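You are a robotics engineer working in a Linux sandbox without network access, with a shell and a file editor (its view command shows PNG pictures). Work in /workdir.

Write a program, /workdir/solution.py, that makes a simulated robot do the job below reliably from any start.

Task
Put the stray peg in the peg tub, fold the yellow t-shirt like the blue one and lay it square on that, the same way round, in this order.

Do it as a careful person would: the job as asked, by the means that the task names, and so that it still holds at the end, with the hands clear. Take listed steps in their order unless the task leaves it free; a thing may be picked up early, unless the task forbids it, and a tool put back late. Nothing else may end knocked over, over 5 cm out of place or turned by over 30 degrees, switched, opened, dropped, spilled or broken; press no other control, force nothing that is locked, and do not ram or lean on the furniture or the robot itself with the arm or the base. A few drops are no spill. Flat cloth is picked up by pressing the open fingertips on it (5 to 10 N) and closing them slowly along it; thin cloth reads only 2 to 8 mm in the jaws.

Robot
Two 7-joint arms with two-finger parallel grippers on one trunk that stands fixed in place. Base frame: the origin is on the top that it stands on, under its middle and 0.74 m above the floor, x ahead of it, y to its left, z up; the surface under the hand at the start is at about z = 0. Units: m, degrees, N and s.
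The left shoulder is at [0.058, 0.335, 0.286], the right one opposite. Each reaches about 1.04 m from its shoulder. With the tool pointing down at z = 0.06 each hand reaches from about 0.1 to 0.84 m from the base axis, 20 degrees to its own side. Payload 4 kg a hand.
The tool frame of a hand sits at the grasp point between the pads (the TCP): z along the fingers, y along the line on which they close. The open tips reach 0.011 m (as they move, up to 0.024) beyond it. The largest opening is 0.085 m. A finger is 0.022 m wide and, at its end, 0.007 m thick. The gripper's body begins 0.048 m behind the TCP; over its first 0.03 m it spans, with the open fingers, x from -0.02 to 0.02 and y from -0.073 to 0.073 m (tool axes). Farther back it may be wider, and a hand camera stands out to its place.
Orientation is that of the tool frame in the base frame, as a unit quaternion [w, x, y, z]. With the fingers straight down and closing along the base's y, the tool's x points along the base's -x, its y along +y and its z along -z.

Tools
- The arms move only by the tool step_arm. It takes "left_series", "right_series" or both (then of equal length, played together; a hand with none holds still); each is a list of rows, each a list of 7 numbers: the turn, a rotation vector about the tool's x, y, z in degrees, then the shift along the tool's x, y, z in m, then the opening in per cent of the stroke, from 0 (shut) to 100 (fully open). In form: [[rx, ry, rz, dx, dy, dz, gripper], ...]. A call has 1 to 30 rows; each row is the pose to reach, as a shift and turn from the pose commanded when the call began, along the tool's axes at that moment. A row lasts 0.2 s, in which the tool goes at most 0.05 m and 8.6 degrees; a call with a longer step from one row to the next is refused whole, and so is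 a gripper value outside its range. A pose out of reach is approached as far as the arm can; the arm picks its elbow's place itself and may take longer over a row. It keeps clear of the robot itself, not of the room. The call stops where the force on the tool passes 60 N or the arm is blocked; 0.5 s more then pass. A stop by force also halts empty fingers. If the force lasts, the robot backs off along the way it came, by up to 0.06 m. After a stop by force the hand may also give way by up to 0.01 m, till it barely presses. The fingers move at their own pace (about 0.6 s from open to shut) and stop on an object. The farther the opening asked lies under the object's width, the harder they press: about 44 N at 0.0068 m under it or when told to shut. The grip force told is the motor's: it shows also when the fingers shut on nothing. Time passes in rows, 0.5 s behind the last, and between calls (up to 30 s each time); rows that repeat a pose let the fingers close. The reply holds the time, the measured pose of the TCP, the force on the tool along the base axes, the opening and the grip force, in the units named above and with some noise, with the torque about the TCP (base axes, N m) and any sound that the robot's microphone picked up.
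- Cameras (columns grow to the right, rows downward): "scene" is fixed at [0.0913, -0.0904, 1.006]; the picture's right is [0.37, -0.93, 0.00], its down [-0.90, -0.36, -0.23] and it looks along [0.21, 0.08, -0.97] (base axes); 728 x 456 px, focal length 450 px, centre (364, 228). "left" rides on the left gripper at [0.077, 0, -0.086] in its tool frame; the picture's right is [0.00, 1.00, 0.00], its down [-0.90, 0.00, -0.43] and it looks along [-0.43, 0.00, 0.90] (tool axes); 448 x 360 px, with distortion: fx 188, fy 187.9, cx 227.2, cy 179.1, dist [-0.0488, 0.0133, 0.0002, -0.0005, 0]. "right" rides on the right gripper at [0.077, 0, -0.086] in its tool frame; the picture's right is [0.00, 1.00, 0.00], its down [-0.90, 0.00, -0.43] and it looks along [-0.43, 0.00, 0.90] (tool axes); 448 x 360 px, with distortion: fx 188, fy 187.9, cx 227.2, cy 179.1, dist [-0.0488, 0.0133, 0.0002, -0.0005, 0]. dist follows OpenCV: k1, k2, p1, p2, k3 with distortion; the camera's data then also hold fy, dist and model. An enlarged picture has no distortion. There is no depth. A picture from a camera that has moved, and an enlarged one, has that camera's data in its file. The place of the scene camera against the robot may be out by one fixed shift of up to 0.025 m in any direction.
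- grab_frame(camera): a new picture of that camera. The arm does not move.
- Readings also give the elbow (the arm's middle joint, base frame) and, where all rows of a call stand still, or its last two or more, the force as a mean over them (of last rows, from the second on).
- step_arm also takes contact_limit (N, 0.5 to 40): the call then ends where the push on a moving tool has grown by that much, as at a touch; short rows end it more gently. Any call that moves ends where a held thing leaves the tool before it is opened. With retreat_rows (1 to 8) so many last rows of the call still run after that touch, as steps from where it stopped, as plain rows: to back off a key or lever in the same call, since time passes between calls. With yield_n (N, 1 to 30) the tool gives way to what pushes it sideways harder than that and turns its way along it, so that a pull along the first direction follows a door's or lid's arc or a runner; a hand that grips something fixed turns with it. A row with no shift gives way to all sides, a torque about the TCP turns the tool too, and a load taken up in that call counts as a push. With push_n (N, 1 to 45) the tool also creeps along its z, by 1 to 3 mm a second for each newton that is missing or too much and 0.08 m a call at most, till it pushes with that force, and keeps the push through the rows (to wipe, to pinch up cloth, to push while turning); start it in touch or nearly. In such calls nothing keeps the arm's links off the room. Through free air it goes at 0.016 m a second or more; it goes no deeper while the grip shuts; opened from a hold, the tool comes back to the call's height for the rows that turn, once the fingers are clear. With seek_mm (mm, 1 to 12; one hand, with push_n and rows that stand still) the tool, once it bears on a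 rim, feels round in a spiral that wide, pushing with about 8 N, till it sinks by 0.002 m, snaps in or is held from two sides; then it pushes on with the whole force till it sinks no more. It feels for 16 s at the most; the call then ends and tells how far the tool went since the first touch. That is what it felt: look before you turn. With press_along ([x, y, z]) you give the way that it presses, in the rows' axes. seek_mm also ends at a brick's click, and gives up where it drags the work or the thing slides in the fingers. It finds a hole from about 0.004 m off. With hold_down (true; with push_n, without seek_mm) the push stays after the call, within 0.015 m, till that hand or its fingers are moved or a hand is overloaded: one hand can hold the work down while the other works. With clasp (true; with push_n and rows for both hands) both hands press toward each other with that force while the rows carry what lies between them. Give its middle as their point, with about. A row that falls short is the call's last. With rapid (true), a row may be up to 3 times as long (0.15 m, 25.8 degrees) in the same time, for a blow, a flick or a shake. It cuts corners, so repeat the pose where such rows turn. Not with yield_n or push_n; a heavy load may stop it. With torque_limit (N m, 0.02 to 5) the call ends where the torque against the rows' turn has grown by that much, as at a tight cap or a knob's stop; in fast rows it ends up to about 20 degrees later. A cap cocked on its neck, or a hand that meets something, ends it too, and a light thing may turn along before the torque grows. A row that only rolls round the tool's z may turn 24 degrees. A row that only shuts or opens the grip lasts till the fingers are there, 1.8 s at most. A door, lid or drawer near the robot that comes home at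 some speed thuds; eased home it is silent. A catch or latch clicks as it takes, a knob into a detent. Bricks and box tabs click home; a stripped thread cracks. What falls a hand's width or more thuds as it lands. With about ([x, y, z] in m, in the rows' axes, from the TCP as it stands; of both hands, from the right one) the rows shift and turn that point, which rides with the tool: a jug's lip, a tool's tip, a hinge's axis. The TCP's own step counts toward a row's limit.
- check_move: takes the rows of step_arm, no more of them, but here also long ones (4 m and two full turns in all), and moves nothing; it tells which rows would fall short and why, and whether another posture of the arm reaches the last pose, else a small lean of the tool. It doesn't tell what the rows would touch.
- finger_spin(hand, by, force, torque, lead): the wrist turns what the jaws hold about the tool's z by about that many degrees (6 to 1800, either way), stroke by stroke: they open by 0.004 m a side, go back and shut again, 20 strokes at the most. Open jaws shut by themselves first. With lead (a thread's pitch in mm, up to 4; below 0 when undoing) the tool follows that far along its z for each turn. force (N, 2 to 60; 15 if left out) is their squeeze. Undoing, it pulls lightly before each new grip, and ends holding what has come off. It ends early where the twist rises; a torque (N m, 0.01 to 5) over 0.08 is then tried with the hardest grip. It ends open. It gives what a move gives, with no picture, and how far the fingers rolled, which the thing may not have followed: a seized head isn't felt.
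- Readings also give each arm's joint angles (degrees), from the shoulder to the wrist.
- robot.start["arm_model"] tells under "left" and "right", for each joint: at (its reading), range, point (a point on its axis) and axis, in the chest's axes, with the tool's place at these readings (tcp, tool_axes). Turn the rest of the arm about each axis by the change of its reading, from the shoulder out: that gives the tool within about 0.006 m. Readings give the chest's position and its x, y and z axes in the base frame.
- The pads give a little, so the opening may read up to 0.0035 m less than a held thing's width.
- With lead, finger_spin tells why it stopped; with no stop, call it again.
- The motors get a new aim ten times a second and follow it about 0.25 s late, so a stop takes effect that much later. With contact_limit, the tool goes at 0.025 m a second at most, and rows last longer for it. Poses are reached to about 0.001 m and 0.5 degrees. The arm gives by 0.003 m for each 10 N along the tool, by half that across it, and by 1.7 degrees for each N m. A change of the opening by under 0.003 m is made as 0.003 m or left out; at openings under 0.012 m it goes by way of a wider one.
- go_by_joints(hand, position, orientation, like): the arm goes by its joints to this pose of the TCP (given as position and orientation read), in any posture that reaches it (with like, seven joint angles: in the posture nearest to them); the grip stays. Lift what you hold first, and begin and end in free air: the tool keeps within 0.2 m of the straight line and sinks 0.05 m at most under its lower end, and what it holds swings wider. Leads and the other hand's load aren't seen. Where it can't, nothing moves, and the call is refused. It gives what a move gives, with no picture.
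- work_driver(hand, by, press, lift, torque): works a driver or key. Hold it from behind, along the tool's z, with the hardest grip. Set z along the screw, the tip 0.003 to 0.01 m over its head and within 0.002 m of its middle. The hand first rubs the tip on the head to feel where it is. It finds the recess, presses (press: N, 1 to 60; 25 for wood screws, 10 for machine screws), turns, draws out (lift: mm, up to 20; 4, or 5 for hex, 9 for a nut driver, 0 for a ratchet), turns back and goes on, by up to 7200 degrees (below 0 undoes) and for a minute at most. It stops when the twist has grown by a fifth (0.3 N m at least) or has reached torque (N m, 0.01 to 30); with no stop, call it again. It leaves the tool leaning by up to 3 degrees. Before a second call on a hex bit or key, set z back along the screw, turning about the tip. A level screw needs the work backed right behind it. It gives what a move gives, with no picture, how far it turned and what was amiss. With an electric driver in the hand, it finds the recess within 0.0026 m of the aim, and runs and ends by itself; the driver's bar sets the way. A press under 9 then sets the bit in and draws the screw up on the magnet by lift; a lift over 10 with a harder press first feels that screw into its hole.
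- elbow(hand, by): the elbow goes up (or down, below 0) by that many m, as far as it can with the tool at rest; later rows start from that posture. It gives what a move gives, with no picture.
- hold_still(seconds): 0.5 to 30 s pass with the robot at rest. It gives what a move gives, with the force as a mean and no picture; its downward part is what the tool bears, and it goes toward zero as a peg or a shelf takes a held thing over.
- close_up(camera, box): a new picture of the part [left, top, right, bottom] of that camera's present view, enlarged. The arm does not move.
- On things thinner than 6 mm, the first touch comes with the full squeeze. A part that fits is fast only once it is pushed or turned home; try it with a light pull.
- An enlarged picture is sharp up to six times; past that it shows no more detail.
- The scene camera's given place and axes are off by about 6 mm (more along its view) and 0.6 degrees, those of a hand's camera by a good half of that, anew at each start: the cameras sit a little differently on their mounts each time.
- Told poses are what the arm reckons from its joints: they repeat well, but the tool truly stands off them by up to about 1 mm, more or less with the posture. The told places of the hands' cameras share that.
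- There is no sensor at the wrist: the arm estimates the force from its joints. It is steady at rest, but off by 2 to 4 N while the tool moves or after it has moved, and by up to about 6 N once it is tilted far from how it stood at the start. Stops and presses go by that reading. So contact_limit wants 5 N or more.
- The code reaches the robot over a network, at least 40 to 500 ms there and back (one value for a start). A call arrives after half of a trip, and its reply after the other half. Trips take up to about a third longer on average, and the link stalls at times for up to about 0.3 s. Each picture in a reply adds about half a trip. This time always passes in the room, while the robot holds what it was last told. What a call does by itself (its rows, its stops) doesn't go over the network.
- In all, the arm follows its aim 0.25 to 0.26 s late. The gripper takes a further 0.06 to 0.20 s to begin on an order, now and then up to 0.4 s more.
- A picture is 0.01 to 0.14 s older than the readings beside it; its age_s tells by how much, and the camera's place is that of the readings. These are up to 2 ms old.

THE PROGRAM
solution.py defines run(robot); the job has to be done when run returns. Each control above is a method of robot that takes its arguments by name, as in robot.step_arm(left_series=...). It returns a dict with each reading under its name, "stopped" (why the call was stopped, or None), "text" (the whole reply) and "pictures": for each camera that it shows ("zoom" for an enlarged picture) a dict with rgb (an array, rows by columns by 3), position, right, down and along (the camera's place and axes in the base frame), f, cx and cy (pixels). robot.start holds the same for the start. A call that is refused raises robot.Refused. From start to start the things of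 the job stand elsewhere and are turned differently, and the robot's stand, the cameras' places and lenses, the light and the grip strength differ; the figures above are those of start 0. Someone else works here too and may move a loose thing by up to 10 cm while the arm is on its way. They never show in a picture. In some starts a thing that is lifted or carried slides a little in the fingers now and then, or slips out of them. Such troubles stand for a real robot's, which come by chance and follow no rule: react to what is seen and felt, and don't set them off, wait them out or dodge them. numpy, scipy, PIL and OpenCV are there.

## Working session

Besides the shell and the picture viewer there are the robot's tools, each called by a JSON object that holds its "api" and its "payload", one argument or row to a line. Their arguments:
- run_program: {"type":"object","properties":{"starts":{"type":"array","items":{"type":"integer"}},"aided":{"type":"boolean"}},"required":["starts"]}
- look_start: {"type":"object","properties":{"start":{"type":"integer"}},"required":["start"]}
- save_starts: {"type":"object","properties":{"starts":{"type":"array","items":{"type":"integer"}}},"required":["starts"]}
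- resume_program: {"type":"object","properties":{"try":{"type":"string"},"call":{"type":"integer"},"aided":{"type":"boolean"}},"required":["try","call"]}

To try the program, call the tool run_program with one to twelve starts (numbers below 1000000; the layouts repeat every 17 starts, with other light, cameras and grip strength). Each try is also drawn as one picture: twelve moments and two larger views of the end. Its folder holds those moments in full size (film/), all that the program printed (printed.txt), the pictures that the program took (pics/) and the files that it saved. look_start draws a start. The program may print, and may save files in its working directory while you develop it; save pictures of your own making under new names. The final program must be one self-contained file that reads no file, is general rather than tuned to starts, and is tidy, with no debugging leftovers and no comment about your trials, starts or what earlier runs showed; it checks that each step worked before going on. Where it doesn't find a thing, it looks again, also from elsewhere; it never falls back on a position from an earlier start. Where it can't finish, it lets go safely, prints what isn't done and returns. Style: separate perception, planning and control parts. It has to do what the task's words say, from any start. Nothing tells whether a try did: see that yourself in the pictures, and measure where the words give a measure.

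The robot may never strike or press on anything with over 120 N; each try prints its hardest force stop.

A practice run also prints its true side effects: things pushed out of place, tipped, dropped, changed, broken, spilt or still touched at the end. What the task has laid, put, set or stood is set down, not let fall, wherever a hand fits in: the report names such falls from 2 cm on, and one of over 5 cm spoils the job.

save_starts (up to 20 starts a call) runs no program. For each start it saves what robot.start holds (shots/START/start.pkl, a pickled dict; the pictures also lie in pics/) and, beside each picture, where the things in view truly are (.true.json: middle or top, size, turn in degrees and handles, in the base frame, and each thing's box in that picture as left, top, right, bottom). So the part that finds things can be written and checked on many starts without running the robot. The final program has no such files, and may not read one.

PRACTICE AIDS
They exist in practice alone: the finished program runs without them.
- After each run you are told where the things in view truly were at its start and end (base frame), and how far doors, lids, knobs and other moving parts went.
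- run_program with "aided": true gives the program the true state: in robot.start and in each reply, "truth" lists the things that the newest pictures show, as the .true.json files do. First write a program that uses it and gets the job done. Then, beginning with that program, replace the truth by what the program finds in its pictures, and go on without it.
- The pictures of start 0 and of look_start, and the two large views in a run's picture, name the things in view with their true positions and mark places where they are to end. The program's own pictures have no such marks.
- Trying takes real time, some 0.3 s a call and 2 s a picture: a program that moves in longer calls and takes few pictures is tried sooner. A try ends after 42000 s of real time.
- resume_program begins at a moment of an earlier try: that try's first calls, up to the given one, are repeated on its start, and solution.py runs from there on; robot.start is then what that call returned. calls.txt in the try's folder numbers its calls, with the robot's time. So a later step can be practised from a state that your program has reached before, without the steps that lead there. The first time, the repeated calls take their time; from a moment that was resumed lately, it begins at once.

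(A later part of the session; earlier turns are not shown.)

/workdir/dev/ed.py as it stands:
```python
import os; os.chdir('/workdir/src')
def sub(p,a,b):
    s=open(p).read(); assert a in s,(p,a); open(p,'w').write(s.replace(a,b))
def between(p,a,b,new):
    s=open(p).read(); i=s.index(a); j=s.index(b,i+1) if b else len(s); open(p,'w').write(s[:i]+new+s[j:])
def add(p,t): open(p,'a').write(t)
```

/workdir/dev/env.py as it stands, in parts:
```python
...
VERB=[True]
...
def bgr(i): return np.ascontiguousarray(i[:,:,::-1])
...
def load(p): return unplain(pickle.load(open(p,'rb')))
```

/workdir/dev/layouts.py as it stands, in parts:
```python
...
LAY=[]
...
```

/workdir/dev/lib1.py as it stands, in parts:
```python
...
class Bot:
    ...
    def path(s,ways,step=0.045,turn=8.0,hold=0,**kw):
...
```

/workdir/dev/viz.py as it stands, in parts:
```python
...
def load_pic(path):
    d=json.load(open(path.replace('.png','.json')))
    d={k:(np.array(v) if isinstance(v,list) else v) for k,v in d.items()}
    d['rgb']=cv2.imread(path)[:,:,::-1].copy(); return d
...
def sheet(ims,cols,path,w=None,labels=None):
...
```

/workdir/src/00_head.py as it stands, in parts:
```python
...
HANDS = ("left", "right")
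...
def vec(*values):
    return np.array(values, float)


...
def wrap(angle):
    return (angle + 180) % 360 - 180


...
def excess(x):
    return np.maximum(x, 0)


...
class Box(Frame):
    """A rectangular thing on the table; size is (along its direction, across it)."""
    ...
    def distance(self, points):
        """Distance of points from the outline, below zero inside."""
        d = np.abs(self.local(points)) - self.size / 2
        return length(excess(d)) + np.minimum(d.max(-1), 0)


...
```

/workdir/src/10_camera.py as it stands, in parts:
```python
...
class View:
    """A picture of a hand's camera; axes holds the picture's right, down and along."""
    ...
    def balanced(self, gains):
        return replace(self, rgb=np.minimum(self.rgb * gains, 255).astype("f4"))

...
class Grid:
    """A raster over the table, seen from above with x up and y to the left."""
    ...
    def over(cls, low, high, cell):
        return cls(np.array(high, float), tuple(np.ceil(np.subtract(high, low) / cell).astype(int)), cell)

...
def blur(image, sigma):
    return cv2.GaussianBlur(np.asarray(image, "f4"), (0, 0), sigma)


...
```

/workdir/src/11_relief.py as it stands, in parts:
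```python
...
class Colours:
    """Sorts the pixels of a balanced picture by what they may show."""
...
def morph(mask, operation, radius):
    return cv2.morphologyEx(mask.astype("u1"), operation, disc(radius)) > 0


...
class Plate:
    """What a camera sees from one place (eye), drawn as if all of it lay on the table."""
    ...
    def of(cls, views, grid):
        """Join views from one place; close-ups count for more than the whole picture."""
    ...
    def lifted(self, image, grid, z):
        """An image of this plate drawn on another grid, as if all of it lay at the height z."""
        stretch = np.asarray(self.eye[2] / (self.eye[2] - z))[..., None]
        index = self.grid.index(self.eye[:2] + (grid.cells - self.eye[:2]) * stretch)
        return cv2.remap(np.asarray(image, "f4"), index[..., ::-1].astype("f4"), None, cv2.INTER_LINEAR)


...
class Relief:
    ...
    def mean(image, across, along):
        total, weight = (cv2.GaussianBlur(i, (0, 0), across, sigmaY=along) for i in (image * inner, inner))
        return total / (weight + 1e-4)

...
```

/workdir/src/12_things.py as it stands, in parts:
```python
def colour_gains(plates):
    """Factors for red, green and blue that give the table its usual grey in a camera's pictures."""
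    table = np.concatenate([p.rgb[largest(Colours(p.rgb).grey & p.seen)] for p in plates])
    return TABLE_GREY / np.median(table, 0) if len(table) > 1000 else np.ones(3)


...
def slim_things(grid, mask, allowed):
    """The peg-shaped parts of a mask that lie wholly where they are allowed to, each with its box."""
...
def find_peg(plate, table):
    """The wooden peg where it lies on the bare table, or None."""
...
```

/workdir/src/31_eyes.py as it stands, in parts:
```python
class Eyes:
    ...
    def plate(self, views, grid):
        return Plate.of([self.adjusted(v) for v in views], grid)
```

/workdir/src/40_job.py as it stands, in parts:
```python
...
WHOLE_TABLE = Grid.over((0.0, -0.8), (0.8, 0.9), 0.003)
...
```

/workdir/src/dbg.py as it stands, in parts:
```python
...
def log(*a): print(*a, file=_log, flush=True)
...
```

View /workdir/pics/b.png

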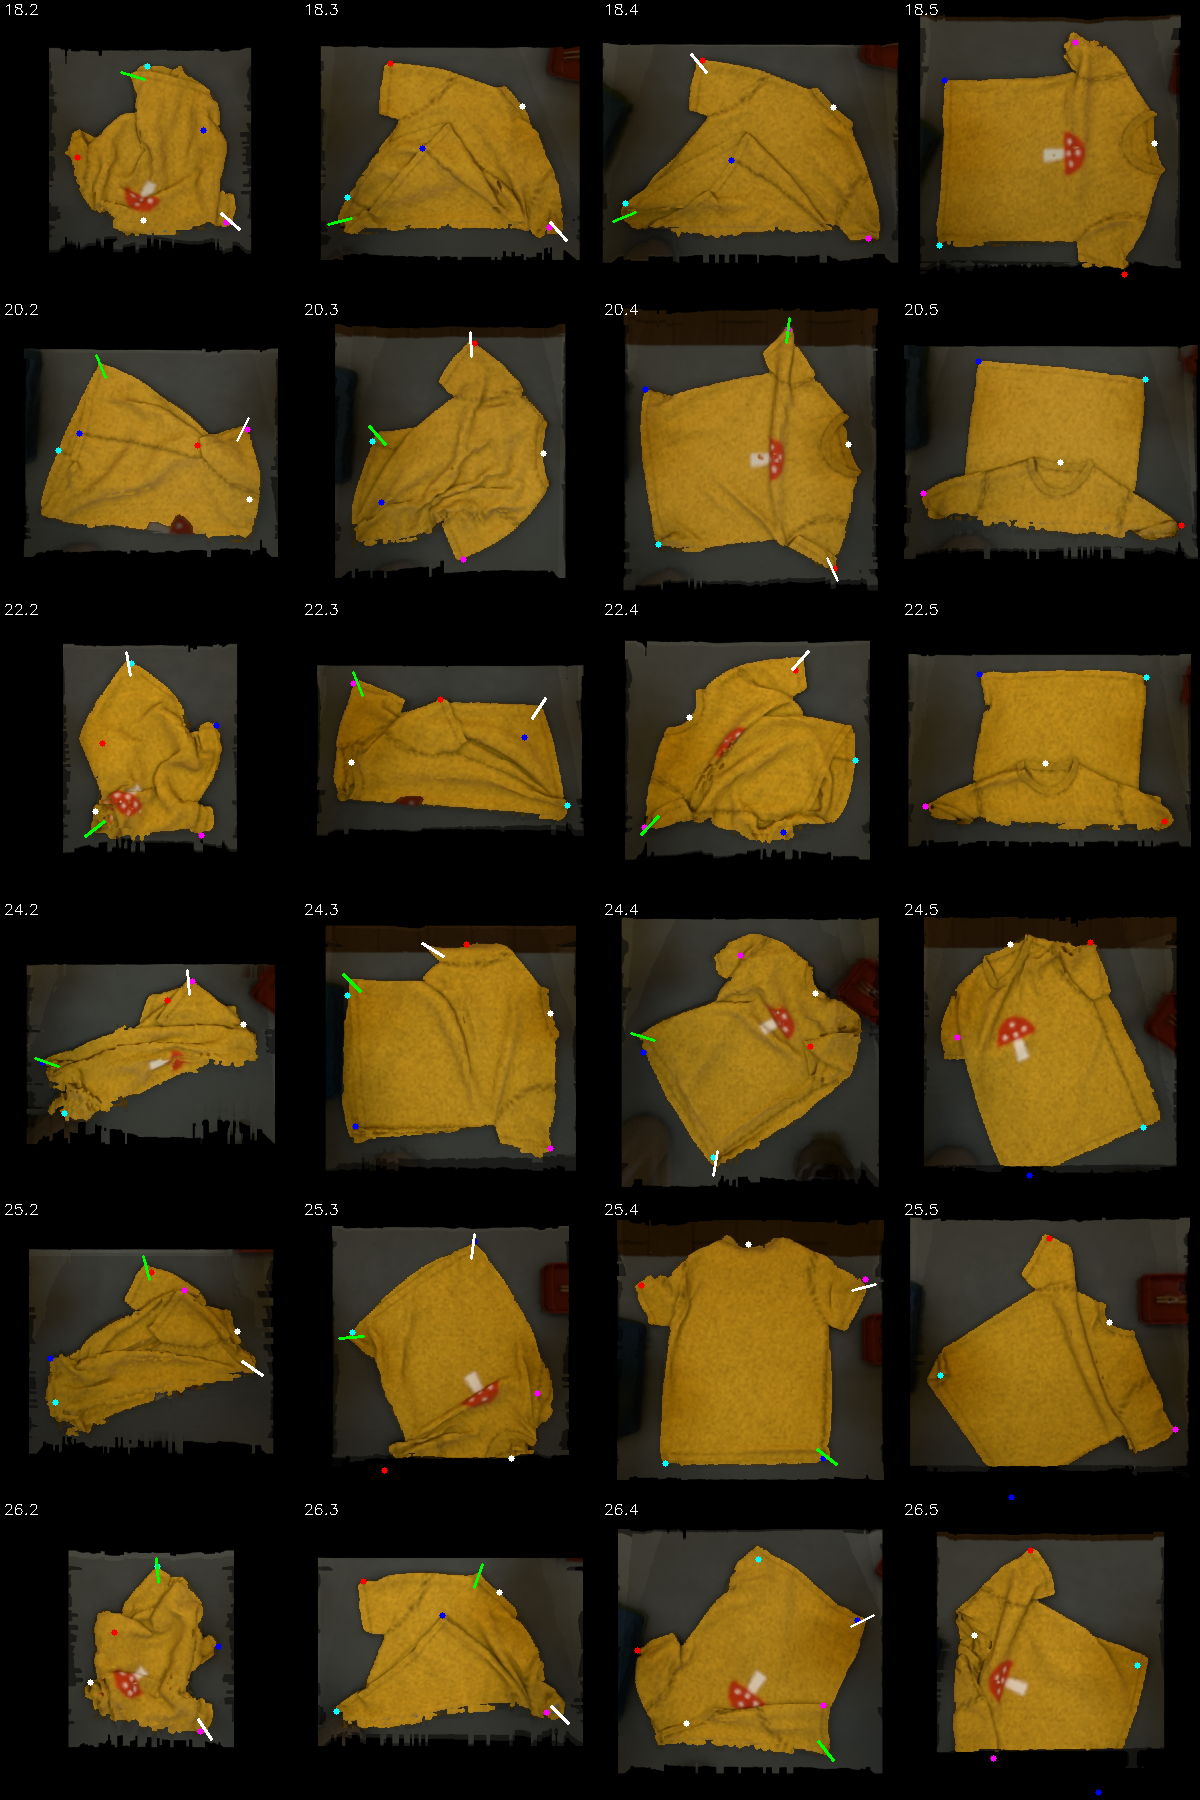

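View /workdir/pics/a.png

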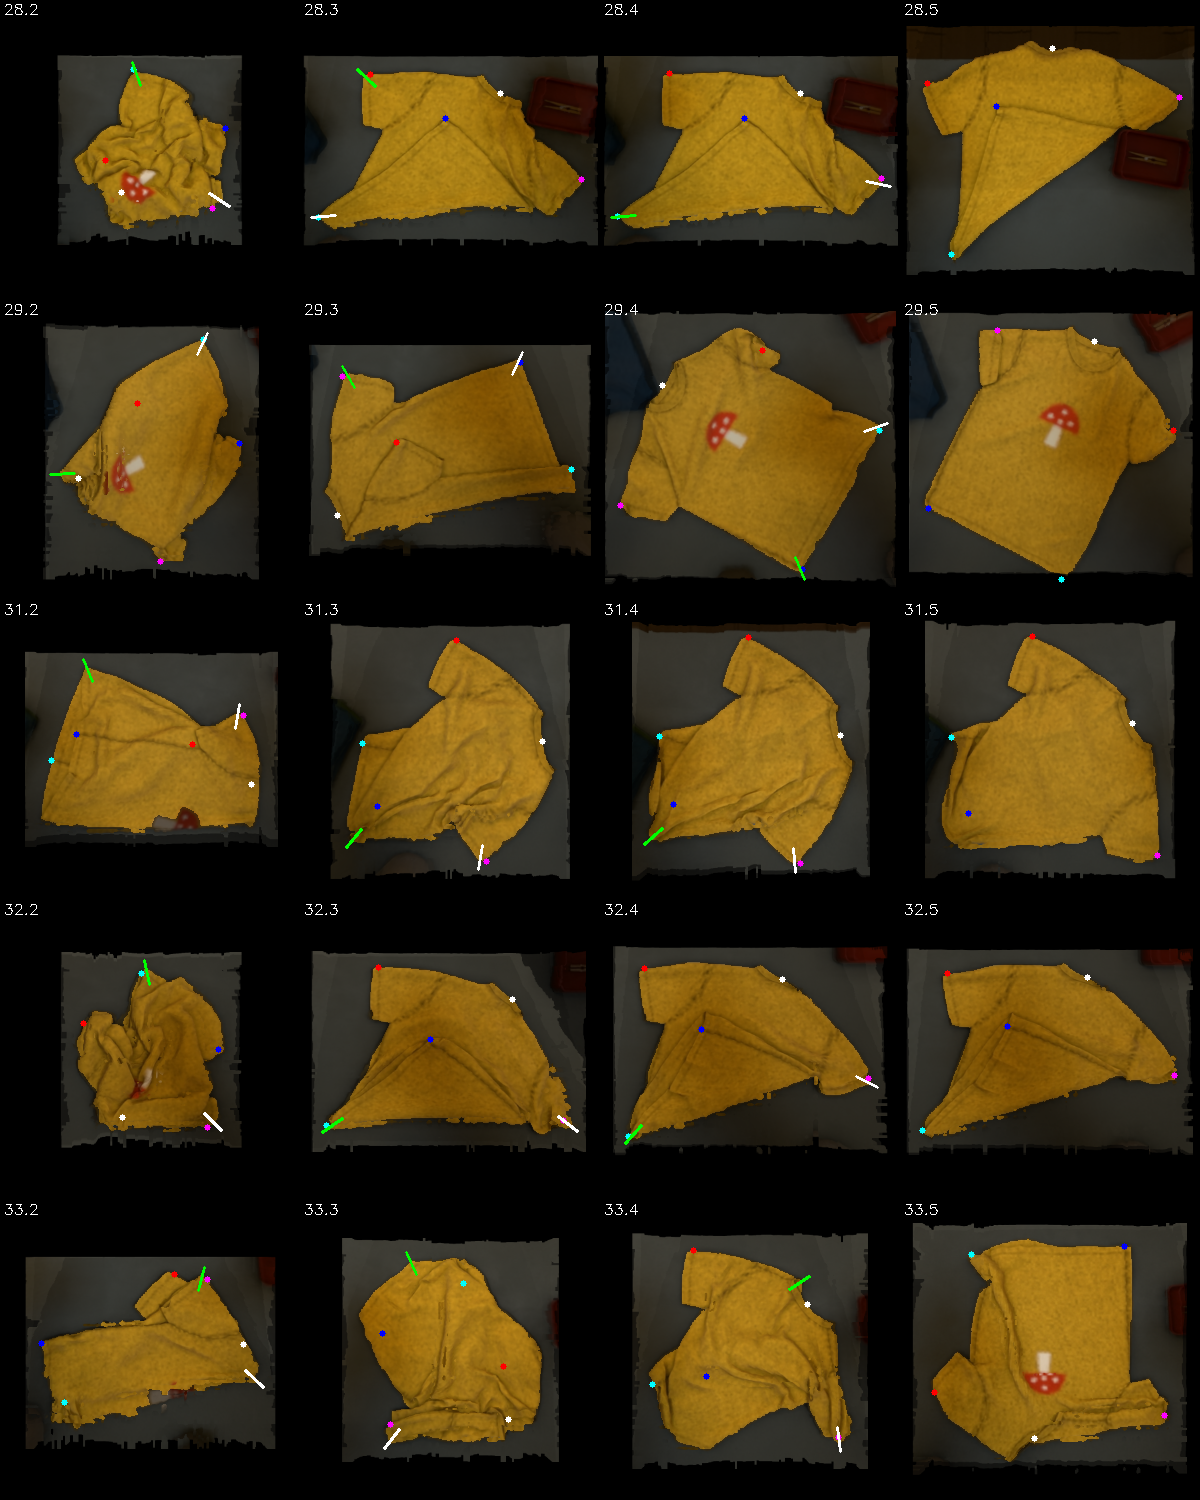

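```bash
cd /workdir; grep -A3 -E "^peg" runs/025_start17/log.txt | cut -c1-200 | head -5; ls runs/025_start17/pics | sed -n 14,20p; grep -B1 -E ">>" runs/025_start24/log.txt runs/025_start29/log.txt runs/025_start28/log.txt -h | cut -c1-330; grep -h -E "^lay|^HOLD" runs/025_start24/log.txt runs/025_start28/log.txt| cut -c1-200; grep -h LOOK runs/025_start{18,24,29,31}/log.txt
```

```text
peg Box(origin=array([ 0.17542508, -0.02689529]), angle=-172.2014310705038, size=array([0.07385585, 0.01873524]), top=0.01) Pose(p=array([ 0.17542508, -0.02689529,  0.026     ]), side=np.float64(7.798
  [21.4 32s] | r [ 0.19  -0.027  0.16 ] s8 l[-6.  0.] d[ 1. -0. -0.] g50.5 F[2.5, -3.0, 0.8] e-0.24 | l [0.399 0.501 0.42 ] s0 l[0. 0.] d[-1.  1. -0.] g85.3 F[2.0, -1.0, -0.8] e0.34
  [23.8 34s] | l [0.329 0.21  0.426] s0 l[-9.  0.] d[-1.  0. -0.] g85.3 F[0.7, 0.5, -0.1] e0.32 | r [ 0.33  -0.09   0.426] s0 l[-9.  0.] d[ 1. -0. -0.] g85.3 F[0.0, -2.5, 0.8] e-0.30
peg Box(origin=array([ 0.17538855, -0.02656712]), angle=-172.43791205808714, size=array([0.07384951, 0.01871631]), top=0.01) Pose(p=array([ 0.17538855, -0.02656712,  0.026     ]), side=np.float64(7.56
  [27.8 39s] | r [ 0.19  -0.026  0.16 ] s8 l[-6.  0.] d[1. 0. 0.] g50.5 F[1.5, -2.0, -0.7] e-0.24 | l [0.4  0.5  0.42] s0 l[0. 0.] d[-0. -0.  0.] g85.3 F[1.1, -0.3, -1.2] e0.34
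006_zoom.png
010_left.json
010_left.png
011_right.json
011_right.png
013_zoom.json
013_zoom.png
  [110.4 561s] | l [0.161 0.292 0.181] s42 l[-1. 12.] d[0. 0. 0.] g5.0 F[1.2, -1.6, -1.1] e0.35 | r [ 0.314 -0.025  0.161] s32 l[-0. -0.] d[0. 0. 0.] g1.4 F[-2.2, 2.3, 0.0] e-0.23 
    >> ["left hand out of reach, approached as far as the arm can: row 18 (row 18: the arm would meet the robot's body; short by 0.03 m and 4.0 degrees)"] [[10.0, -12.3, -26.8, 143.8, 4.9, 55.0, -80.8], [40.5, 23.1, -12.8, 107.8, 6.5, 50.2, -24.5]]
--
  [116.5 632s] | l [0.161 0.286 0.182] s42 l[-0. 12.] d[0. 0. 0.] g4.7 F[0.0, -1.5, 0.4] e0.35 | r [ 0.314 -0.018  0.162] s32 l[ 0. -0.] d[0. 0. 0.] g1.4 F[-2.2, 2.3, 0.7] e-0.22 
    >> ["left hand out of reach, approached as far as the arm can: row 22 (row 22: the arm would meet the robot's body; short by 0.029 m and 4.0 degrees)"] [[7.9, -12.5, -30.0, 143.2, 4.1, 55.3, -81.3], [42.5, 23.2, -11.4, 107.2, 6.5, 50.0, -25.3]]
--
  [123.8 722s] | l [0.145 0.271 0.16 ] s42 l[-1. 15.] d[0. 0. 0.] g4.7 F[0.4, -0.7, 3.0] e0.35 | r [ 0.287 -0.028  0.135] s32 l[-0.  0.] d[0. 0. 0.] g1.4 F[-1.8, -0.7, 0.6] e-0.22 
    >> ["left hand out of reach, approached as far as the arm can: row 23 (row 23: the arm would meet the robot's body; short by 0.036 m and 4.0 degrees)"] [[39.7, -3.2, -16.3, 145.1, 8.9, 51.8, -104.2], [43.7, 23.5, -11.7, 113.6, 6.3, 43.6, -26.8]]
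--
  [221.2 1400s] | l [0.251 0.342 0.093] s-12 l[-10.  -4.] d[0. 0. 0.] g2.5 F[-1.7, 1.2, -1.0] e0.35 | r [0.032 0.184 0.081] s86 l[1. 2.] d[0. 0. 0.] g2.9 F[-2.1, -0.9, -1.2] e-0.05 
    >> ['right hand out of reach, approached as far as the arm can: row 2 (row 2: the arm would meet the other arm; short by 0.012 m and 2.0 degrees)'] [[-7.7, 17.5, 0.0, 140.0, -4.3, 33.0, 23.8], [78.6, 43.8, -24.6, 91.5, 24.4, 48.3, -27.3]]
--
  [241.6 1528s] | l [0.102 0.224 0.231] s35 l[ 5. 20.] d[0. 0. 0.] g85.3 F[-1.5, -0.2, -0.4] e0.38 | r [ 0.188 -0.037  0.232] s126 l[-1. -3.] d[0. 0. 0.] g85.3 F[-1.9, 1.0, -0.9] e-0.29 
    >> ["stopped in row 3 (left hand): the arm was blocked (arm near the robot's body); the commanded pose is now the measured one"] [[95.2, -6.6, 8.7, 132.1, 7.2, 73.9, -125.2], [30.0, 12.8, -43.7, 111.0, 10.2, 62.7, 48.1]]
--
  [6.9 7s] | l [0.4  0.25 0.5 ] s0 l[ 8. -0.] d[0. 0. 0.] g85.1 F[2.1, 1.6, -2.6] e0.33 | r [ 0.4   -0.06   0.483] s18 l[7. 2.] d[0. 0. 0.] g85.1 F[0.7, -0.2, -0.8] e-0.34 
    >> ['right hand out of reach, approached as far as the arm can: row 5 (row 5: joint 1 at its end (1 is at the shoulder); short by 0.019 m and 18.0 degrees)'] [[6.5, 1.5, -8.5, 70.0, 2.1, 100.8, -14.6], [175.2, -29.1, 92.9, 59.8, 37.9, 110.2, -47.1]]
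--
  [118.4 805s] | l [0.395 0.276 0.149] s-36 l[-2.  2.] d[0. 0. 0.] g45.1 F[-0.5, -1.9, 1.8] e0.45 | r [0.182 0.291 0.146] s3 l[-8. -1.] d[0. 0. 0.] g45.1 F[-1.3, -0.4, 0.2] e-0.00 
    >> ['left hand out of reach, approached as far as the arm can: row 5 (row 5: the arm would meet the other arm; short by 0.025 m and 3.0 degrees)', 'right hand out of reach, approached as far as the arm can: row 5 (row 5: the arm would meet the other arm; short by 0.038 m and 1.0 degrees)', 'stopped in row 5 (left hand): the 
layout Layout(table=Box(origin=array([0.1895, 0.168 ]), angle=0.0, size=array([0.579, 1.2  ]), top=0.0), tub=Box(origin=array([ 0.32854594, -0.10112439]), angle=np.float64(53.97262954711914), size=arr
HOLD {'left': ([0.4, 0.283], -38, [-2.0, 2.0]), 'right': ([0.241, 0.148], -48, [0.0, 0.0])} 50 -1.64
lay ['left', 'right'] 0.348 Frame(origin=array([0.11, 0.06]), angle=29.999999999999996)
lay ['left', 'right'] 0.341 Frame(origin=array([0.11, 0.06]), angle=29.999999999999996)
lay ['left', 'right'] 0.33 Frame(origin=array([0.11, 0.06]), angle=29.999999999999996)
HOLD {'left': ([0.202, 0.351], -21, [-24.0, 10.0]), 'right': ([0.351, 0.086], 94, [0.0, 0.0])} -29 -1.75
lay ['left', 'right'] 0.387 Frame(origin=array([0.14, 0.23]), angle=-5.0)
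HOLD {'left': ([0.422, 0.41], -45, [0.0, 0.0]), 'right': ([0.482, 0.259], 148, [4.0, 2.0])} -22 -2.68
lay ['left', 'right'] 0.281 Frame(origin=array([0.11, 0.07]), angle=29.999999999999996)
HOLD {'left': ([0.249, 0.335], -18, [-16.0, 6.0]), 'right': ([0.013, 0.199], 81, [6.0, 12.0])} 60 -2.02
lay ['left', 'right'] 0.277 Frame(origin=array([0.11, 0.08]), angle=25.0)
layout Layout(table=Box(origin=array([0.215, 0.12 ]), angle=0.0, size=array([0.63 , 1.194]), top=0.0), tub=Box(origin=array([ 0.34626025, -0.09835474]), angle=np.float64(77.19573211669922), size=array
HOLD {'left': ([0.214, 0.148], -72, [-4.0, 10.0]), 'right': ([0.396, 0.075], 33, [0.0, 0.0])} -68 -1.88
lay ['left', 'right'] 0.208 Frame(origin=array([0.19, 0.13]), angle=10.0)
HOLD {'left': ([0.417, 0.19], -71, [0.0, 0.0]), 'right': ([0.183, 0.035], -33, [0.0, 0.0])} 57 -1.71
lay ['left', 'right'] 0.448 Frame(origin=array([0.18, 0.16]), angle=0.0)
HOLD {'left': ([0.406, 0.269], -44, [-2.0, 2.0]), 'right': ([0.147, 0.349], 4, [-10.0, 0.0])} 107 -2.28
HOLD {'left': ([0.147, 0.348], 4, [-36.0, -2.0]), 'right': ([0.208, -0.127], -11, [-14.0, 2.0])} -7 -2.12
lay ['left', 'right'] 0.511 Frame(origin=array([0.32, 0.05]), angle=35.0)
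LOOK 1 area 0.030 open 0.23 floor [0. 0. 0.]
LOOK 2 area 0.068 open 0.47 floor [0. 0. 0.]
LOOK 3 area 0.094 open 0.63 floor [-0.0009 -0.0028  0.004 ]
LOOK 4 area 0.105 open 0.71 floor [-0.0019 -0.0043  0.0042]
LOOK 5 area 0.131 open 0.89 floor [ 0.0032 -0.0034  0.0025]
LOOK 1 area 0.031 open 0.23 floor [0. 0. 0.]
LOOK 2 area 0.051 open 0.36 floor [0. 0. 0.]
LOOK 3 area 0.125 open 0.86 floor [ 0.0077 -0.0116  0.0004]
LOOK 4 area 0.104 open 0.72 floor [ 0.0133 -0.0088 -0.0006]
LOOK 5 area 0.120 open 0.83 floor [ 0.0075 -0.0074 -0.0001]
LOOK 1 area 0.030 open 0.23 floor [0. 0. 0.]
LOOK 2 area 0.080 open 0.56 floor [-0.0022  0.0029 -0.0016]
LOOK 3 area 0.102 open 0.71 floor [-0.0064 -0.003  -0.0002]
LOOK 4 area 0.127 open 0.88 floor [-0.0006 -0.0021 -0.0019]
LOOK 5 area 0.132 open 0.91 floor [ 0.0007 -0.0016 -0.0036]
LOOK 1 area 0.029 open 0.23 floor [0. 0. 0.]
LOOK 2 area 0.088 open 0.63 floor [-0.0028 -0.0154  0.0037]
LOOK 3 area 0.096 open 0.67 floor [-0.0087 -0.002   0.0017]
LOOK 4 area 0.098 open 0.7 floor [-0.0044  0.0016  0.0001]
LOOK 5 area 0.113 open 0.79 floor [-0.0034  0.0003 -0.0009]
```

```bash
cd /workdir/dev; ls ../runs/025_start17/pics/*.png | sed -n 9,18p; cat > t9.py <<'EOF'
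from env import *
from viz import load_pic
r='/workdir/runs/025_start17/'
views,close=load(r+'calib.pkl')
for v in views: v.rgb=v.rgb.astype('f4')
g={h:colour_gains([Plate.of([v],WHOLE_TABLE) for v in views if v.hand==h]) for h in HANDS}
for f in sorted(glob.glob(r+'pics/*_right.png')):
    p=load_pic(f)
    if p['position'][2]<0.3: break
print(f,g)
v=View.of('right',p).balanced(g['right']); spot=vec(.175,-.027); grid=Grid.over(spot-.16,spot+.16,.001); plate=Plate.of([v],grid)
table=Box(vec(.25,0),0,vec(.7,1.2))
print(find_peg(plate,table))
colours=Colours(plate.lifted(plate.rgb,grid,0.007)); tone = colours.warm - 0.2 * colours.deep
bare = (colours.grey & plate.seen).astype("f4"); around = blur(tone * bare, 25) / (blur(bare, 25) + 1e-4)
u=lambda m:cv2.cvtColor(np.clip(m*255,0,255).astype('u1'),cv2.COLOR_GRAY2BGR)
sheet([bgr(p['rgb']),bgr(plate.rgb.astype('u1')),u((tone-around)*3),u(tone>around+.07),u(colours.grey),u(colours.yellow|colours.red|colours.blue)],3,'/workdir/pics/a.png',w=300)
EOF
python3 t9.py
```

```text
../runs/025_start17/pics/011_right.png
../runs/025_start17/pics/013_zoom.png
../runs/025_start17/pics/014_zoom.png
../runs/025_start17/pics/016_left.png
../runs/025_start17/pics/017_right.png
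../runs/025_start17/pics/020_left.png
../runs/025_start17/pics/021_right.png
../runs/025_start17/pics/022_zoom.png
../runs/025_start17/pics/023_zoom.png
../runs/025_start17/pics/025_right.png
/workdir/runs/025_start17/pics/025_right.png {'left': array([0.954, 1.032, 1.058]), 'right': array([0.973, 1.054, 1.104])}
None
```

View /workdir/pics/a.png

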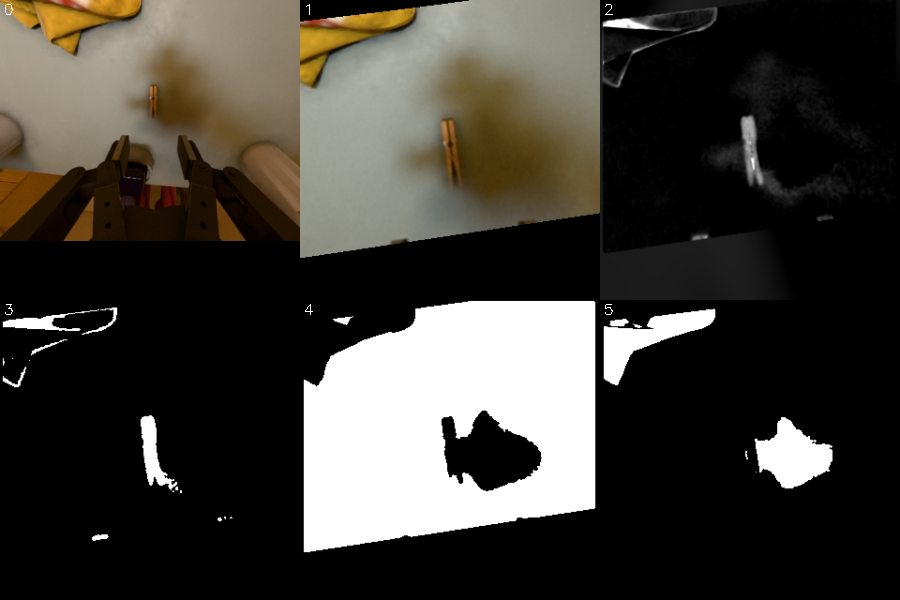

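```bash
cd /workdir; cat > /tmp/p.py <<'EOF'
import sys; sys.path.insert(0,'/workdir/dev')
from ed import *
between('12_things.py',"def find_peg","def peg_in_tub",'''def find_peg(plate, table):
    """The wooden peg where it lies on the bare table, or None. Its tone sets it off, also in shade."""
    grid, colours = plate.grid, Colours(plate.lifted(plate.rgb, plate.grid, 0.007))
    tone = colours.warm - 0.2 * colours.deep
    bare = (colours.grey & plate.seen).astype("f4")
    tone = tone - blur(tone * bare, 0.025 / grid.cell) / (blur(bare, 0.025 / grid.cell) + 1e-4)
    allowed = morph(plate.seen, cv2.MORPH_ERODE, 0.008 / grid.cell) & (table.distance(grid.cells) < 0)
    for least in (0.1, 0.07, 0.13):
        for part, box in slim_things(grid, tone > least, allowed):
            rim = np.abs(box.distance(grid.cells) - 0.009) < 0.003
            plain = colours.grey | ((np.abs(tone) < 0.08) & (colours.deep < 1.7))
            if plain[rim].mean() > 0.7 and np.median(tone[part]) > 0.11:
                return box
    return None


''')
EOF
python3 /tmp/p.py; cd dev; cat > t9.py <<'EOF'
from env import *
from viz import load_pic
from layouts import LAY
VERB[0]=False
for r in sorted(glob.glob('/workdir/runs/02[0-9]_*')):
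    if not os.path.exists(r+'/calib.pkl'): continue
    s=int(r.split('start')[1])%17
    T=[t for c in ('scene','left','right') for t in json.load(open(f'/workdir/shots/{s}/pics/000_{c}.true.json'))['things'] if 'stray' in t['name']]
    if not T: continue
    spot=vec(*T[0]['centre'][:2]); views,close=load(r+'/calib.pkl')
    for v in views: v.rgb=v.rgb.astype('f4')
    g={h:colour_gains([Plate.of([v],WHOLE_TABLE) for v in views[2:4] if v.hand==h]) for h in HANDS}
    table=Box(vec((LAY[s]['X']-0.1)/2,0),0,vec(LAY[s]['X']+0.1,1.2)); o=[]
    fs=sorted(glob.glob(r+'/pics/*.png'))
    for k,f in enumerate(fs):
        if 'right' not in f: continue
        p=load_pic(f)
        if p['position'][2]<0.3:
            grid=Grid.over(spot-.16,spot+.16,.001); b=find_peg(Plate.of([View.of('right',p).balanced(g['right'])],grid),table)
            o.append(b and (np.round((b.origin-spot)*1000),round(wrap(2*(b.angle-T[0]['yaw']))/2),np.round(b.size*1000)))
            zs=[x for x in fs[:k] if 'zoom' in x][-2:]; w=[x for x in fs[:k] if 'right' in x][-1]
            b=find_peg(Plate.of([View.of('right',load_pic(x)).balanced(g['right']) for x in [w]+zs],Grid.over((0.0, -0.6), (0.7, 0.7), 0.0015)),table)
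            o.append(b and (np.round((b.origin-spot)*1000),round(wrap(2*(b.angle-T[0]['yaw']))/2),np.round(b.size*1000)))
            break
    print(r[14:],*o)
EOF
python3 t9.py | sed 's/array//g'
```

```text
Traceback (most recent call last):
  File "/workdir/dev/t9.py", line 10, in <module>
    spot=vec(*T[0]['centre'][:2]); views,close=load(r+'/calib.pkl')
                                               ~~~~^^^^^^^^^^^^^^^^
  File "/workdir/dev/env.py", line 26, in load
    def load(p): return unplain(pickle.load(open(p,'rb')))
                                ~~~~~~~~~~~^^^^^^^^^^^^^^
EOFError: Ran out of input
```

```bash
cd /workdir/dev; sed -i "s|if not os.path.exists(r+'/calib.pkl'): continue|if not os.path.exists(r+'/calib.pkl') or os.path.getsize(r+'/calib.pkl')<1e5: continue|" t9.py; python3 t9.py | sed 's/array//g'; du -sh ../runs; df -h /workdir | tail -1; ls -la ../runs/025_start18 | head -30
```

```text
023_start11 (([-133.,  -90.]), 21, ([66., 31.])) (([-2.,  0.]), -1, ([73., 22.]))
024_start10 (([ 2., -1.]), 0, ([67., 16.])) (([ 1., -2.]), 0, ([66., 16.]))
024_start11 (([ 0., -5.]), 0, ([73., 17.])) (([-1.,  0.]), -1, ([73., 21.]))
025_start17 (([ 0., -1.]), 0, ([74., 17.])) (([ 4., -1.]), 0, ([72., 17.]))
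025_start18 (([ 4., -2.]), 1, ([67., 17.])) (([2., 2.]), 1, ([74., 17.]))
025_start20 (([ 1., -0.]), 0, ([73., 17.])) (([ 2., -3.]), -1, ([73., 18.]))
025_start22 (([-0.,  1.]), -1, ([70., 18.])) (([-2.,  1.]), -1, ([72., 18.]))
025_start24 (([-0., -1.]), 1, ([73., 17.])) (([ 0., -1.]), 0, ([74., 18.]))
025_start25 (([3., 4.]), 0, ([63., 16.])) (([-248., -283.]), 52, ([65., 27.]))
025_start26 (([0., 5.]), -1, ([73., 16.])) (([3., 5.]), 0, ([73., 17.]))
025_start28 (([-2., -4.]), 1, ([73., 16.])) (([ 0., -3.]), 1, ([73., 21.]))
025_start29 (([-5.,  4.]), 0, ([67., 17.])) (([-3.,  4.]), 0, ([70., 16.]))
025_start31 (([-0.,  5.]), 0, ([64., 16.])) (([118.,  54.]), 47, ([70., 27.]))
025_start32 (([-3.,  3.]), -1, ([65., 15.])) (([-4.,  7.]), 0, ([70., 16.]))
025_start33 (([0., 3.]), 0, ([72., 17.])) (([6., 2.]), 0, ([72., 18.]))
788M	../runs
/dev/vda        252G  2.2G   79G   3% /
total 15196
drwxr-xr-x  4 agent agent    4096 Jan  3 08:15 .
drwxr-xr-x 60 agent agent    4096 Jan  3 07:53 ..
-rw-r--r--  1 agent agent 4831801 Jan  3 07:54 calib.pkl
-rw-r--r--  1 agent agent    2121 Jan  1  1970 calls.txt
drwxr-xr-x  2 agent agent    4096 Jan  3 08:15 film
-rw-r--r--  1 agent agent 1500431 Jan  1  1970 film.png
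-rw-r--r--  1 agent agent     630 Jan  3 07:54 hold01.pkl
-rw-r--r--  1 agent agent     630 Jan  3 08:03 hold02.pkl
-rw-r--r--  1 agent agent     630 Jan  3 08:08 hold03.pkl
-rw-r--r--  1 agent agent     630 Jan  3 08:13 hold04.pkl
-rw-r--r--  1 agent agent   11654 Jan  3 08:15 log.txt
-rw-r--r--  1 agent agent  788556 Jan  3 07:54 look01.pkl
-rw-r--r--  1 agent agent 1498426 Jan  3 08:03 look02.pkl
-rw-r--r--  1 agent agent 2010922 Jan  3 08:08 look03.pkl
-rw-r--r--  1 agent agent 2323007 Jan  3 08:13 look04.pkl
-rw-r--r--  1 agent agent 2480175 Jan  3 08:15 look05.pkl
drwxr-xr-x  2 agent agent    4096 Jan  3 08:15 pics
-rw-r--r--  1 agent agent       0 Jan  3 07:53 printed.txt
-rw-r--r--  1 agent agent   62172 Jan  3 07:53 solution.py
```

```bash
cd /workdir; cat > /tmp/p.py <<'EOF'
import sys; sys.path.insert(0,'/workdir/dev')
from ed import *
between('12_things.py',"    for least in (0.1, 0.07","def peg_in_tub",'''    plain = colours.grey | ((np.abs(tone) < 0.08) & (colours.deep < 1.7))
    best, peg = 0.11, None
    for least in (0.07, 0.1, 0.13):
        for part, box in slim_things(grid, tone > least, allowed):
            rim = np.abs(box.distance(grid.cells) - 0.009) < 0.003
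            merit = (np.median(tone[part]) + 0.6 * (plain[rim].mean() - 1) + 0.05 * (colours.grey[rim].mean() - 1)
                     - 5 * excess(box.size[1] - 0.02) - 2 * abs(box.size[0] - 0.072))
            log('   cand', least, box.origin.round(3), box.size.round(3), np.median(tone[part]).round(2), plain[rim].mean().round(2), colours.grey[rim].mean().round(2), merit.round(2))  # DBG
            if merit > best:
                best, peg = merit, box
    return peg


''')
EOF
python3 /tmp/p.py; cd dev; sed -i 's/^VERB\[0\]=False/VERB[0]=len(sys.argv)>1/' t9.py; python3 t9.py v | sed 's/array//g' > /tmp/o; grep -v cand /tmp/o; grep cand /tmp/o | awk '{print $NF}' | sort -n | tr '\n' ' '; grep cand /tmp/o | awk '$NF<0.13'
```

```text
023_start11 (([ -1., -12.]), 0, ([74., 15.])) (([-2.,  1.]), -1, ([72., 20.]))
024_start10 (([131., 127.]), -55, ([64., 18.])) (([ 1., -2.]), 0, ([64., 15.]))
024_start11 (([-0., -6.]), 0, ([70., 16.])) (([-1.,  1.]), -1, ([72., 20.]))
025_start17 (([ 2., -1.]), 0, ([71., 16.])) (([ 5., -1.]), 0, ([70., 16.]))
025_start18 (([ 4., -2.]), 1, ([67., 17.])) (([-40., 179.]), -37, ([61., 22.]))
025_start20 (([ 1., -0.]), 0, ([70., 16.])) (([ 97., 170.]), 65, ([55., 23.]))
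025_start22 (([-0.,  1.]), -1, ([70., 18.])) (([-2.,  1.]), -1, ([72., 18.]))
025_start24 (([152., -41.]), 68, ([57., 18.])) (([175., 266.]), 86, ([62., 21.]))
025_start25 (([3., 2.]), 1, ([68., 17.])) (([-1., -1.]), 0, ([73., 17.]))
025_start26 (([0., 5.]), -1, ([71., 15.])) (([4., 6.]), 0, ([70., 16.]))
025_start28 (([-2., -4.]), 1, ([71., 15.])) (([ 0., -2.]), 1, ([71., 20.]))
025_start29 (([ 37., 132.]), -68, ([57., 23.])) (([ 44., 118.]), -67, ([56., 24.]))
025_start31 (([-0.,  5.]), 0, ([64., 16.])) (([118.,  54.]), 47, ([70., 27.]))
025_start32 (([-5.,  2.]), -1, ([70., 16.])) (([-4.,  7.]), 0, ([70., 16.]))
025_start33 (([0., 3.]), 0, ([72., 17.])) (([6., 2.]), 0, ([72., 18.]))
-0.28 -0.19 -0.14 -0.11 -0.09 -0.09 -0.09 0.01 0.01 0.02 0.03 0.03 0.05 0.05 0.07 0.07 0.08 0.1 0.1 0.1 0.11 0.11 0.11 0.12 0.12 0.13 0.13 0.13 0.14 0.14 0.14 0.14 0.15 0.16 0.16 0.16 0.16 0.16 0.16 0.16 0.16 0.16 0.16 0.16 0.16 0.16 0.17 0.17 0.17 0.17 0.17 0.17 0.17 0.17 0.17 0.17 0.17 0.17 0.17 0.17 0.18 0.18 0.18 0.18 0.18 0.18 0.18 0.18 0.18 0.18 0.18 0.18 0.18 0.18 0.18 0.18 0.18 0.18 0.18 0.18 0.19 0.19 0.19 0.19 0.19 0.19 0.19 0.19 0.19 0.19 0.19 0.19 0.19 0.19 0.2 0.2 0.2 0.2 0.2 0.2 0.2 0.21 0.21 0.21 0.21 0.21 0.21 0.21 0.21 0.21 0.22 0.22 0.22 0.23 0.25 0.26 0.26 0.27 0.27 0.3 1.01 1.03 1.05    cand 0.1 [-0.029 -0.096] [0.066 0.031] 0.16 0.92 0.44 0.02
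   cand 0.13 [-0.029 -0.094] [0.06 0.03] 0.18 0.9 0.38 0.01
   cand 0.07 [0.254 0.167] [0.063 0.021] 0.24 0.89 0.26 0.11
   cand 0.07 [0.44  0.142] [0.076 0.028] 0.43 0.59 0.12 0.1
   cand 0.07 [ 0.094 -0.303] [0.061 0.022] 0.09 1.0 0.87 0.05
   cand 0.07 [0.254 0.166] [0.061 0.021] 0.24 0.9 0.26 0.11
   cand 0.07 [0.301 0.119] [0.057 0.02 ] 0.28 0.85 0.23 0.12
   cand 0.07 [0.297 0.158] [0.08  0.025] 0.24 0.94 0.09 0.12
   cand 0.07 [0.015 0.004] [0.056 0.021] 0.11 1.0 0.87 0.07
   cand 0.07 [0.437 0.089] [0.07  0.024] 0.32 0.75 0.06 0.1
   cand 0.07 [ 0.111 -0.478] [0.06 0.02] 0.08 1.0 0.42 0.03
   cand 0.07 [0.297 0.174] [0.078 0.024] 0.29 0.7 0.05 0.03
   cand 0.07 [0.282 0.427] [0.066 0.017] 0.15 0.68 0.42 -0.09
   cand 0.13 [ 0.138 -0.434] [0.057 0.023] 0.14 0.57 0.39 -0.19
   cand 0.1 [ 0.338 -0.02 ] [0.063 0.016] 0.17 0.95 0.83 0.11
   cand 0.07 [0.449 0.104] [0.072 0.029] 0.43 0.61 0.05 0.1
   cand 0.1 [ 0.087 -0.307] [0.065 0.027] 0.12 0.95 0.5 0.01
   cand 0.07 [0.322 0.167] [0.079 0.023] 0.24 0.58 0.08 -0.09
   cand 0.1 [0.317 0.176] [0.057 0.021] 0.37 0.64 0.19 0.08
   cand 0.07 [0.254 0.161] [0.062 0.021] 0.25 0.8 0.21 0.07
   cand 0.1 [ 0.011 -0.009] [0.075 0.014] 0.15 0.89 0.43 0.05
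   cand 0.07 [0.33  0.193] [0.076 0.024] 0.31 0.14 0.0 -0.28
   cand 0.1 [0.327 0.193] [0.071 0.022] 0.39 0.21 0.05 -0.14
   cand 0.1 [ 0.014 -0.001] [0.068 0.017] 0.18 0.63 0.33 -0.09
   cand 0.13 [0.324 0.193] [0.069 0.022] 0.42 0.23 0.07 -0.11
```

```bash
cd /workdir; cat > /tmp/p.py <<'EOF'
import sys; sys.path.insert(0,'/workdir/dev')
from ed import *
between('12_things.py',"    plain = colours.grey |","def peg_in_tub",'''    coloured = (colours.yellow & (colours.vivid > 2.2)) | colours.red | colours.blue
    coloured = morph(morph(coloured, cv2.MORPH_OPEN, 0.005 / grid.cell), cv2.MORPH_DILATE, 0.003 / grid.cell)
    plain = (colours.grey | (np.abs(tone) < 0.08)) & ~coloured
    best, peg = 0.1, None
    for least in (0.07, 0.1, 0.13):
        for part, box in slim_things(grid, (tone > least) & ~coloured, allowed):
            rim = np.abs(box.distance(grid.cells) - 0.009) < 0.003
            merit = (min(0.2, np.median(tone[part])) - 0.3 * (1 - plain[rim].mean()) - 0.05 * (1 - colours.grey[rim].mean())
                     - 5 * excess(box.size[1] - 0.02) - 2 * abs(box.size[0] - 0.072))
            log('   cand', least, box.origin.round(3), box.size.round(3), np.median(tone[part]).round(2), plain[rim].mean().round(2), colours.grey[rim].mean().round(2), merit.round(2))  # DBG
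            if merit > best:
                best, peg = merit, box
    return peg


''')
between('11_relief.py',"        self.yellow = ","        self.red =",'''        self.vivid = self.deep + (g - b) / 100
        self.yellow = (self.vivid > 1.5) & (self.warm > 0.08 * self.deep) & (self.warm < 0.28 + 0.11 * self.deep)
''')
EOF
python3 /tmp/p.py; cd dev; python3 t9.py v | sed 's/array//g' > /tmp/o; grep -v cand /tmp/o; grep cand /tmp/o | awk '{print $NF}' | sort -n | uniq -c | tr -s '\n ' ' '; grep cand /tmp/o | awk '$NF<0.13 && $NF>0.04'
```

```text
023_start11 (([ -1., -12.]), 0, ([74., 15.])) (([-2.,  1.]), -1, ([72., 20.]))
024_start10 (([ 2., -1.]), 0, ([67., 16.])) (([ 1., -2.]), 0, ([64., 15.]))
024_start11 (([-0., -6.]), 0, ([70., 16.])) (([-1.,  1.]), -1, ([72., 20.]))
025_start17 (([ 2., -1.]), 0, ([71., 16.])) (([ 4., -1.]), 0, ([72., 17.]))
025_start18 (([ 4., -2.]), 1, ([67., 17.])) (([2., 2.]), 1, ([74., 17.]))
025_start20 (([ 1., -0.]), 0, ([70., 16.])) (([ 2., -3.]), -1, ([69., 17.]))
025_start22 (([-0.,  1.]), -1, ([70., 18.])) (([-2.,  1.]), -1, ([72., 18.]))
025_start24 (([-1., -1.]), 1, ([72., 16.])) (([ 0., -1.]), 0, ([74., 18.]))
025_start25 (([3., 2.]), 1, ([68., 17.])) (([-1., -1.]), 0, ([73., 17.]))
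025_start26 (([0., 5.]), -1, ([71., 15.])) (([3., 5.]), 0, ([73., 17.]))
025_start28 (([-2., -4.]), 1, ([71., 15.])) (([ 0., -2.]), 1, ([71., 20.]))
025_start29 (([-3.,  3.]), 0, ([72., 18.])) (([-3.,  4.]), 0, ([70., 16.]))
025_start31 (([-0.,  6.]), 0, ([62., 14.])) (([-1.,  0.]), 0, ([72., 18.]))
025_start32 (([-5.,  2.]), -1, ([70., 16.])) (([-4.,  7.]), 0, ([70., 16.]))
025_start33 (([0., 3.]), 0, ([72., 17.])) (([6., 2.]), 0, ([72., 18.]))
 1 -0.06 1 -0.01 1 0.02 2 0.03 2 0.04 1 0.05 1 0.06 2 0.07 1 0.08 2 0.13 5 0.14 1 0.15 10 0.16 12 0.17 22 0.18 15 0.19 13 0.2    cand 0.07 [0.254 0.167] [0.063 0.021] 0.24 0.77 0.26 0.07
   cand 0.07 [ 0.094 -0.303] [0.061 0.022] 0.09 1.0 0.87 0.05
   cand 0.07 [0.254 0.166] [0.061 0.021] 0.24 0.77 0.26 0.06
   cand 0.07 [0.015 0.004] [0.056 0.021] 0.11 1.0 0.87 0.07
   cand 0.1 [ 0.011 -0.009] [0.075 0.014] 0.15 0.89 0.43 0.08
```

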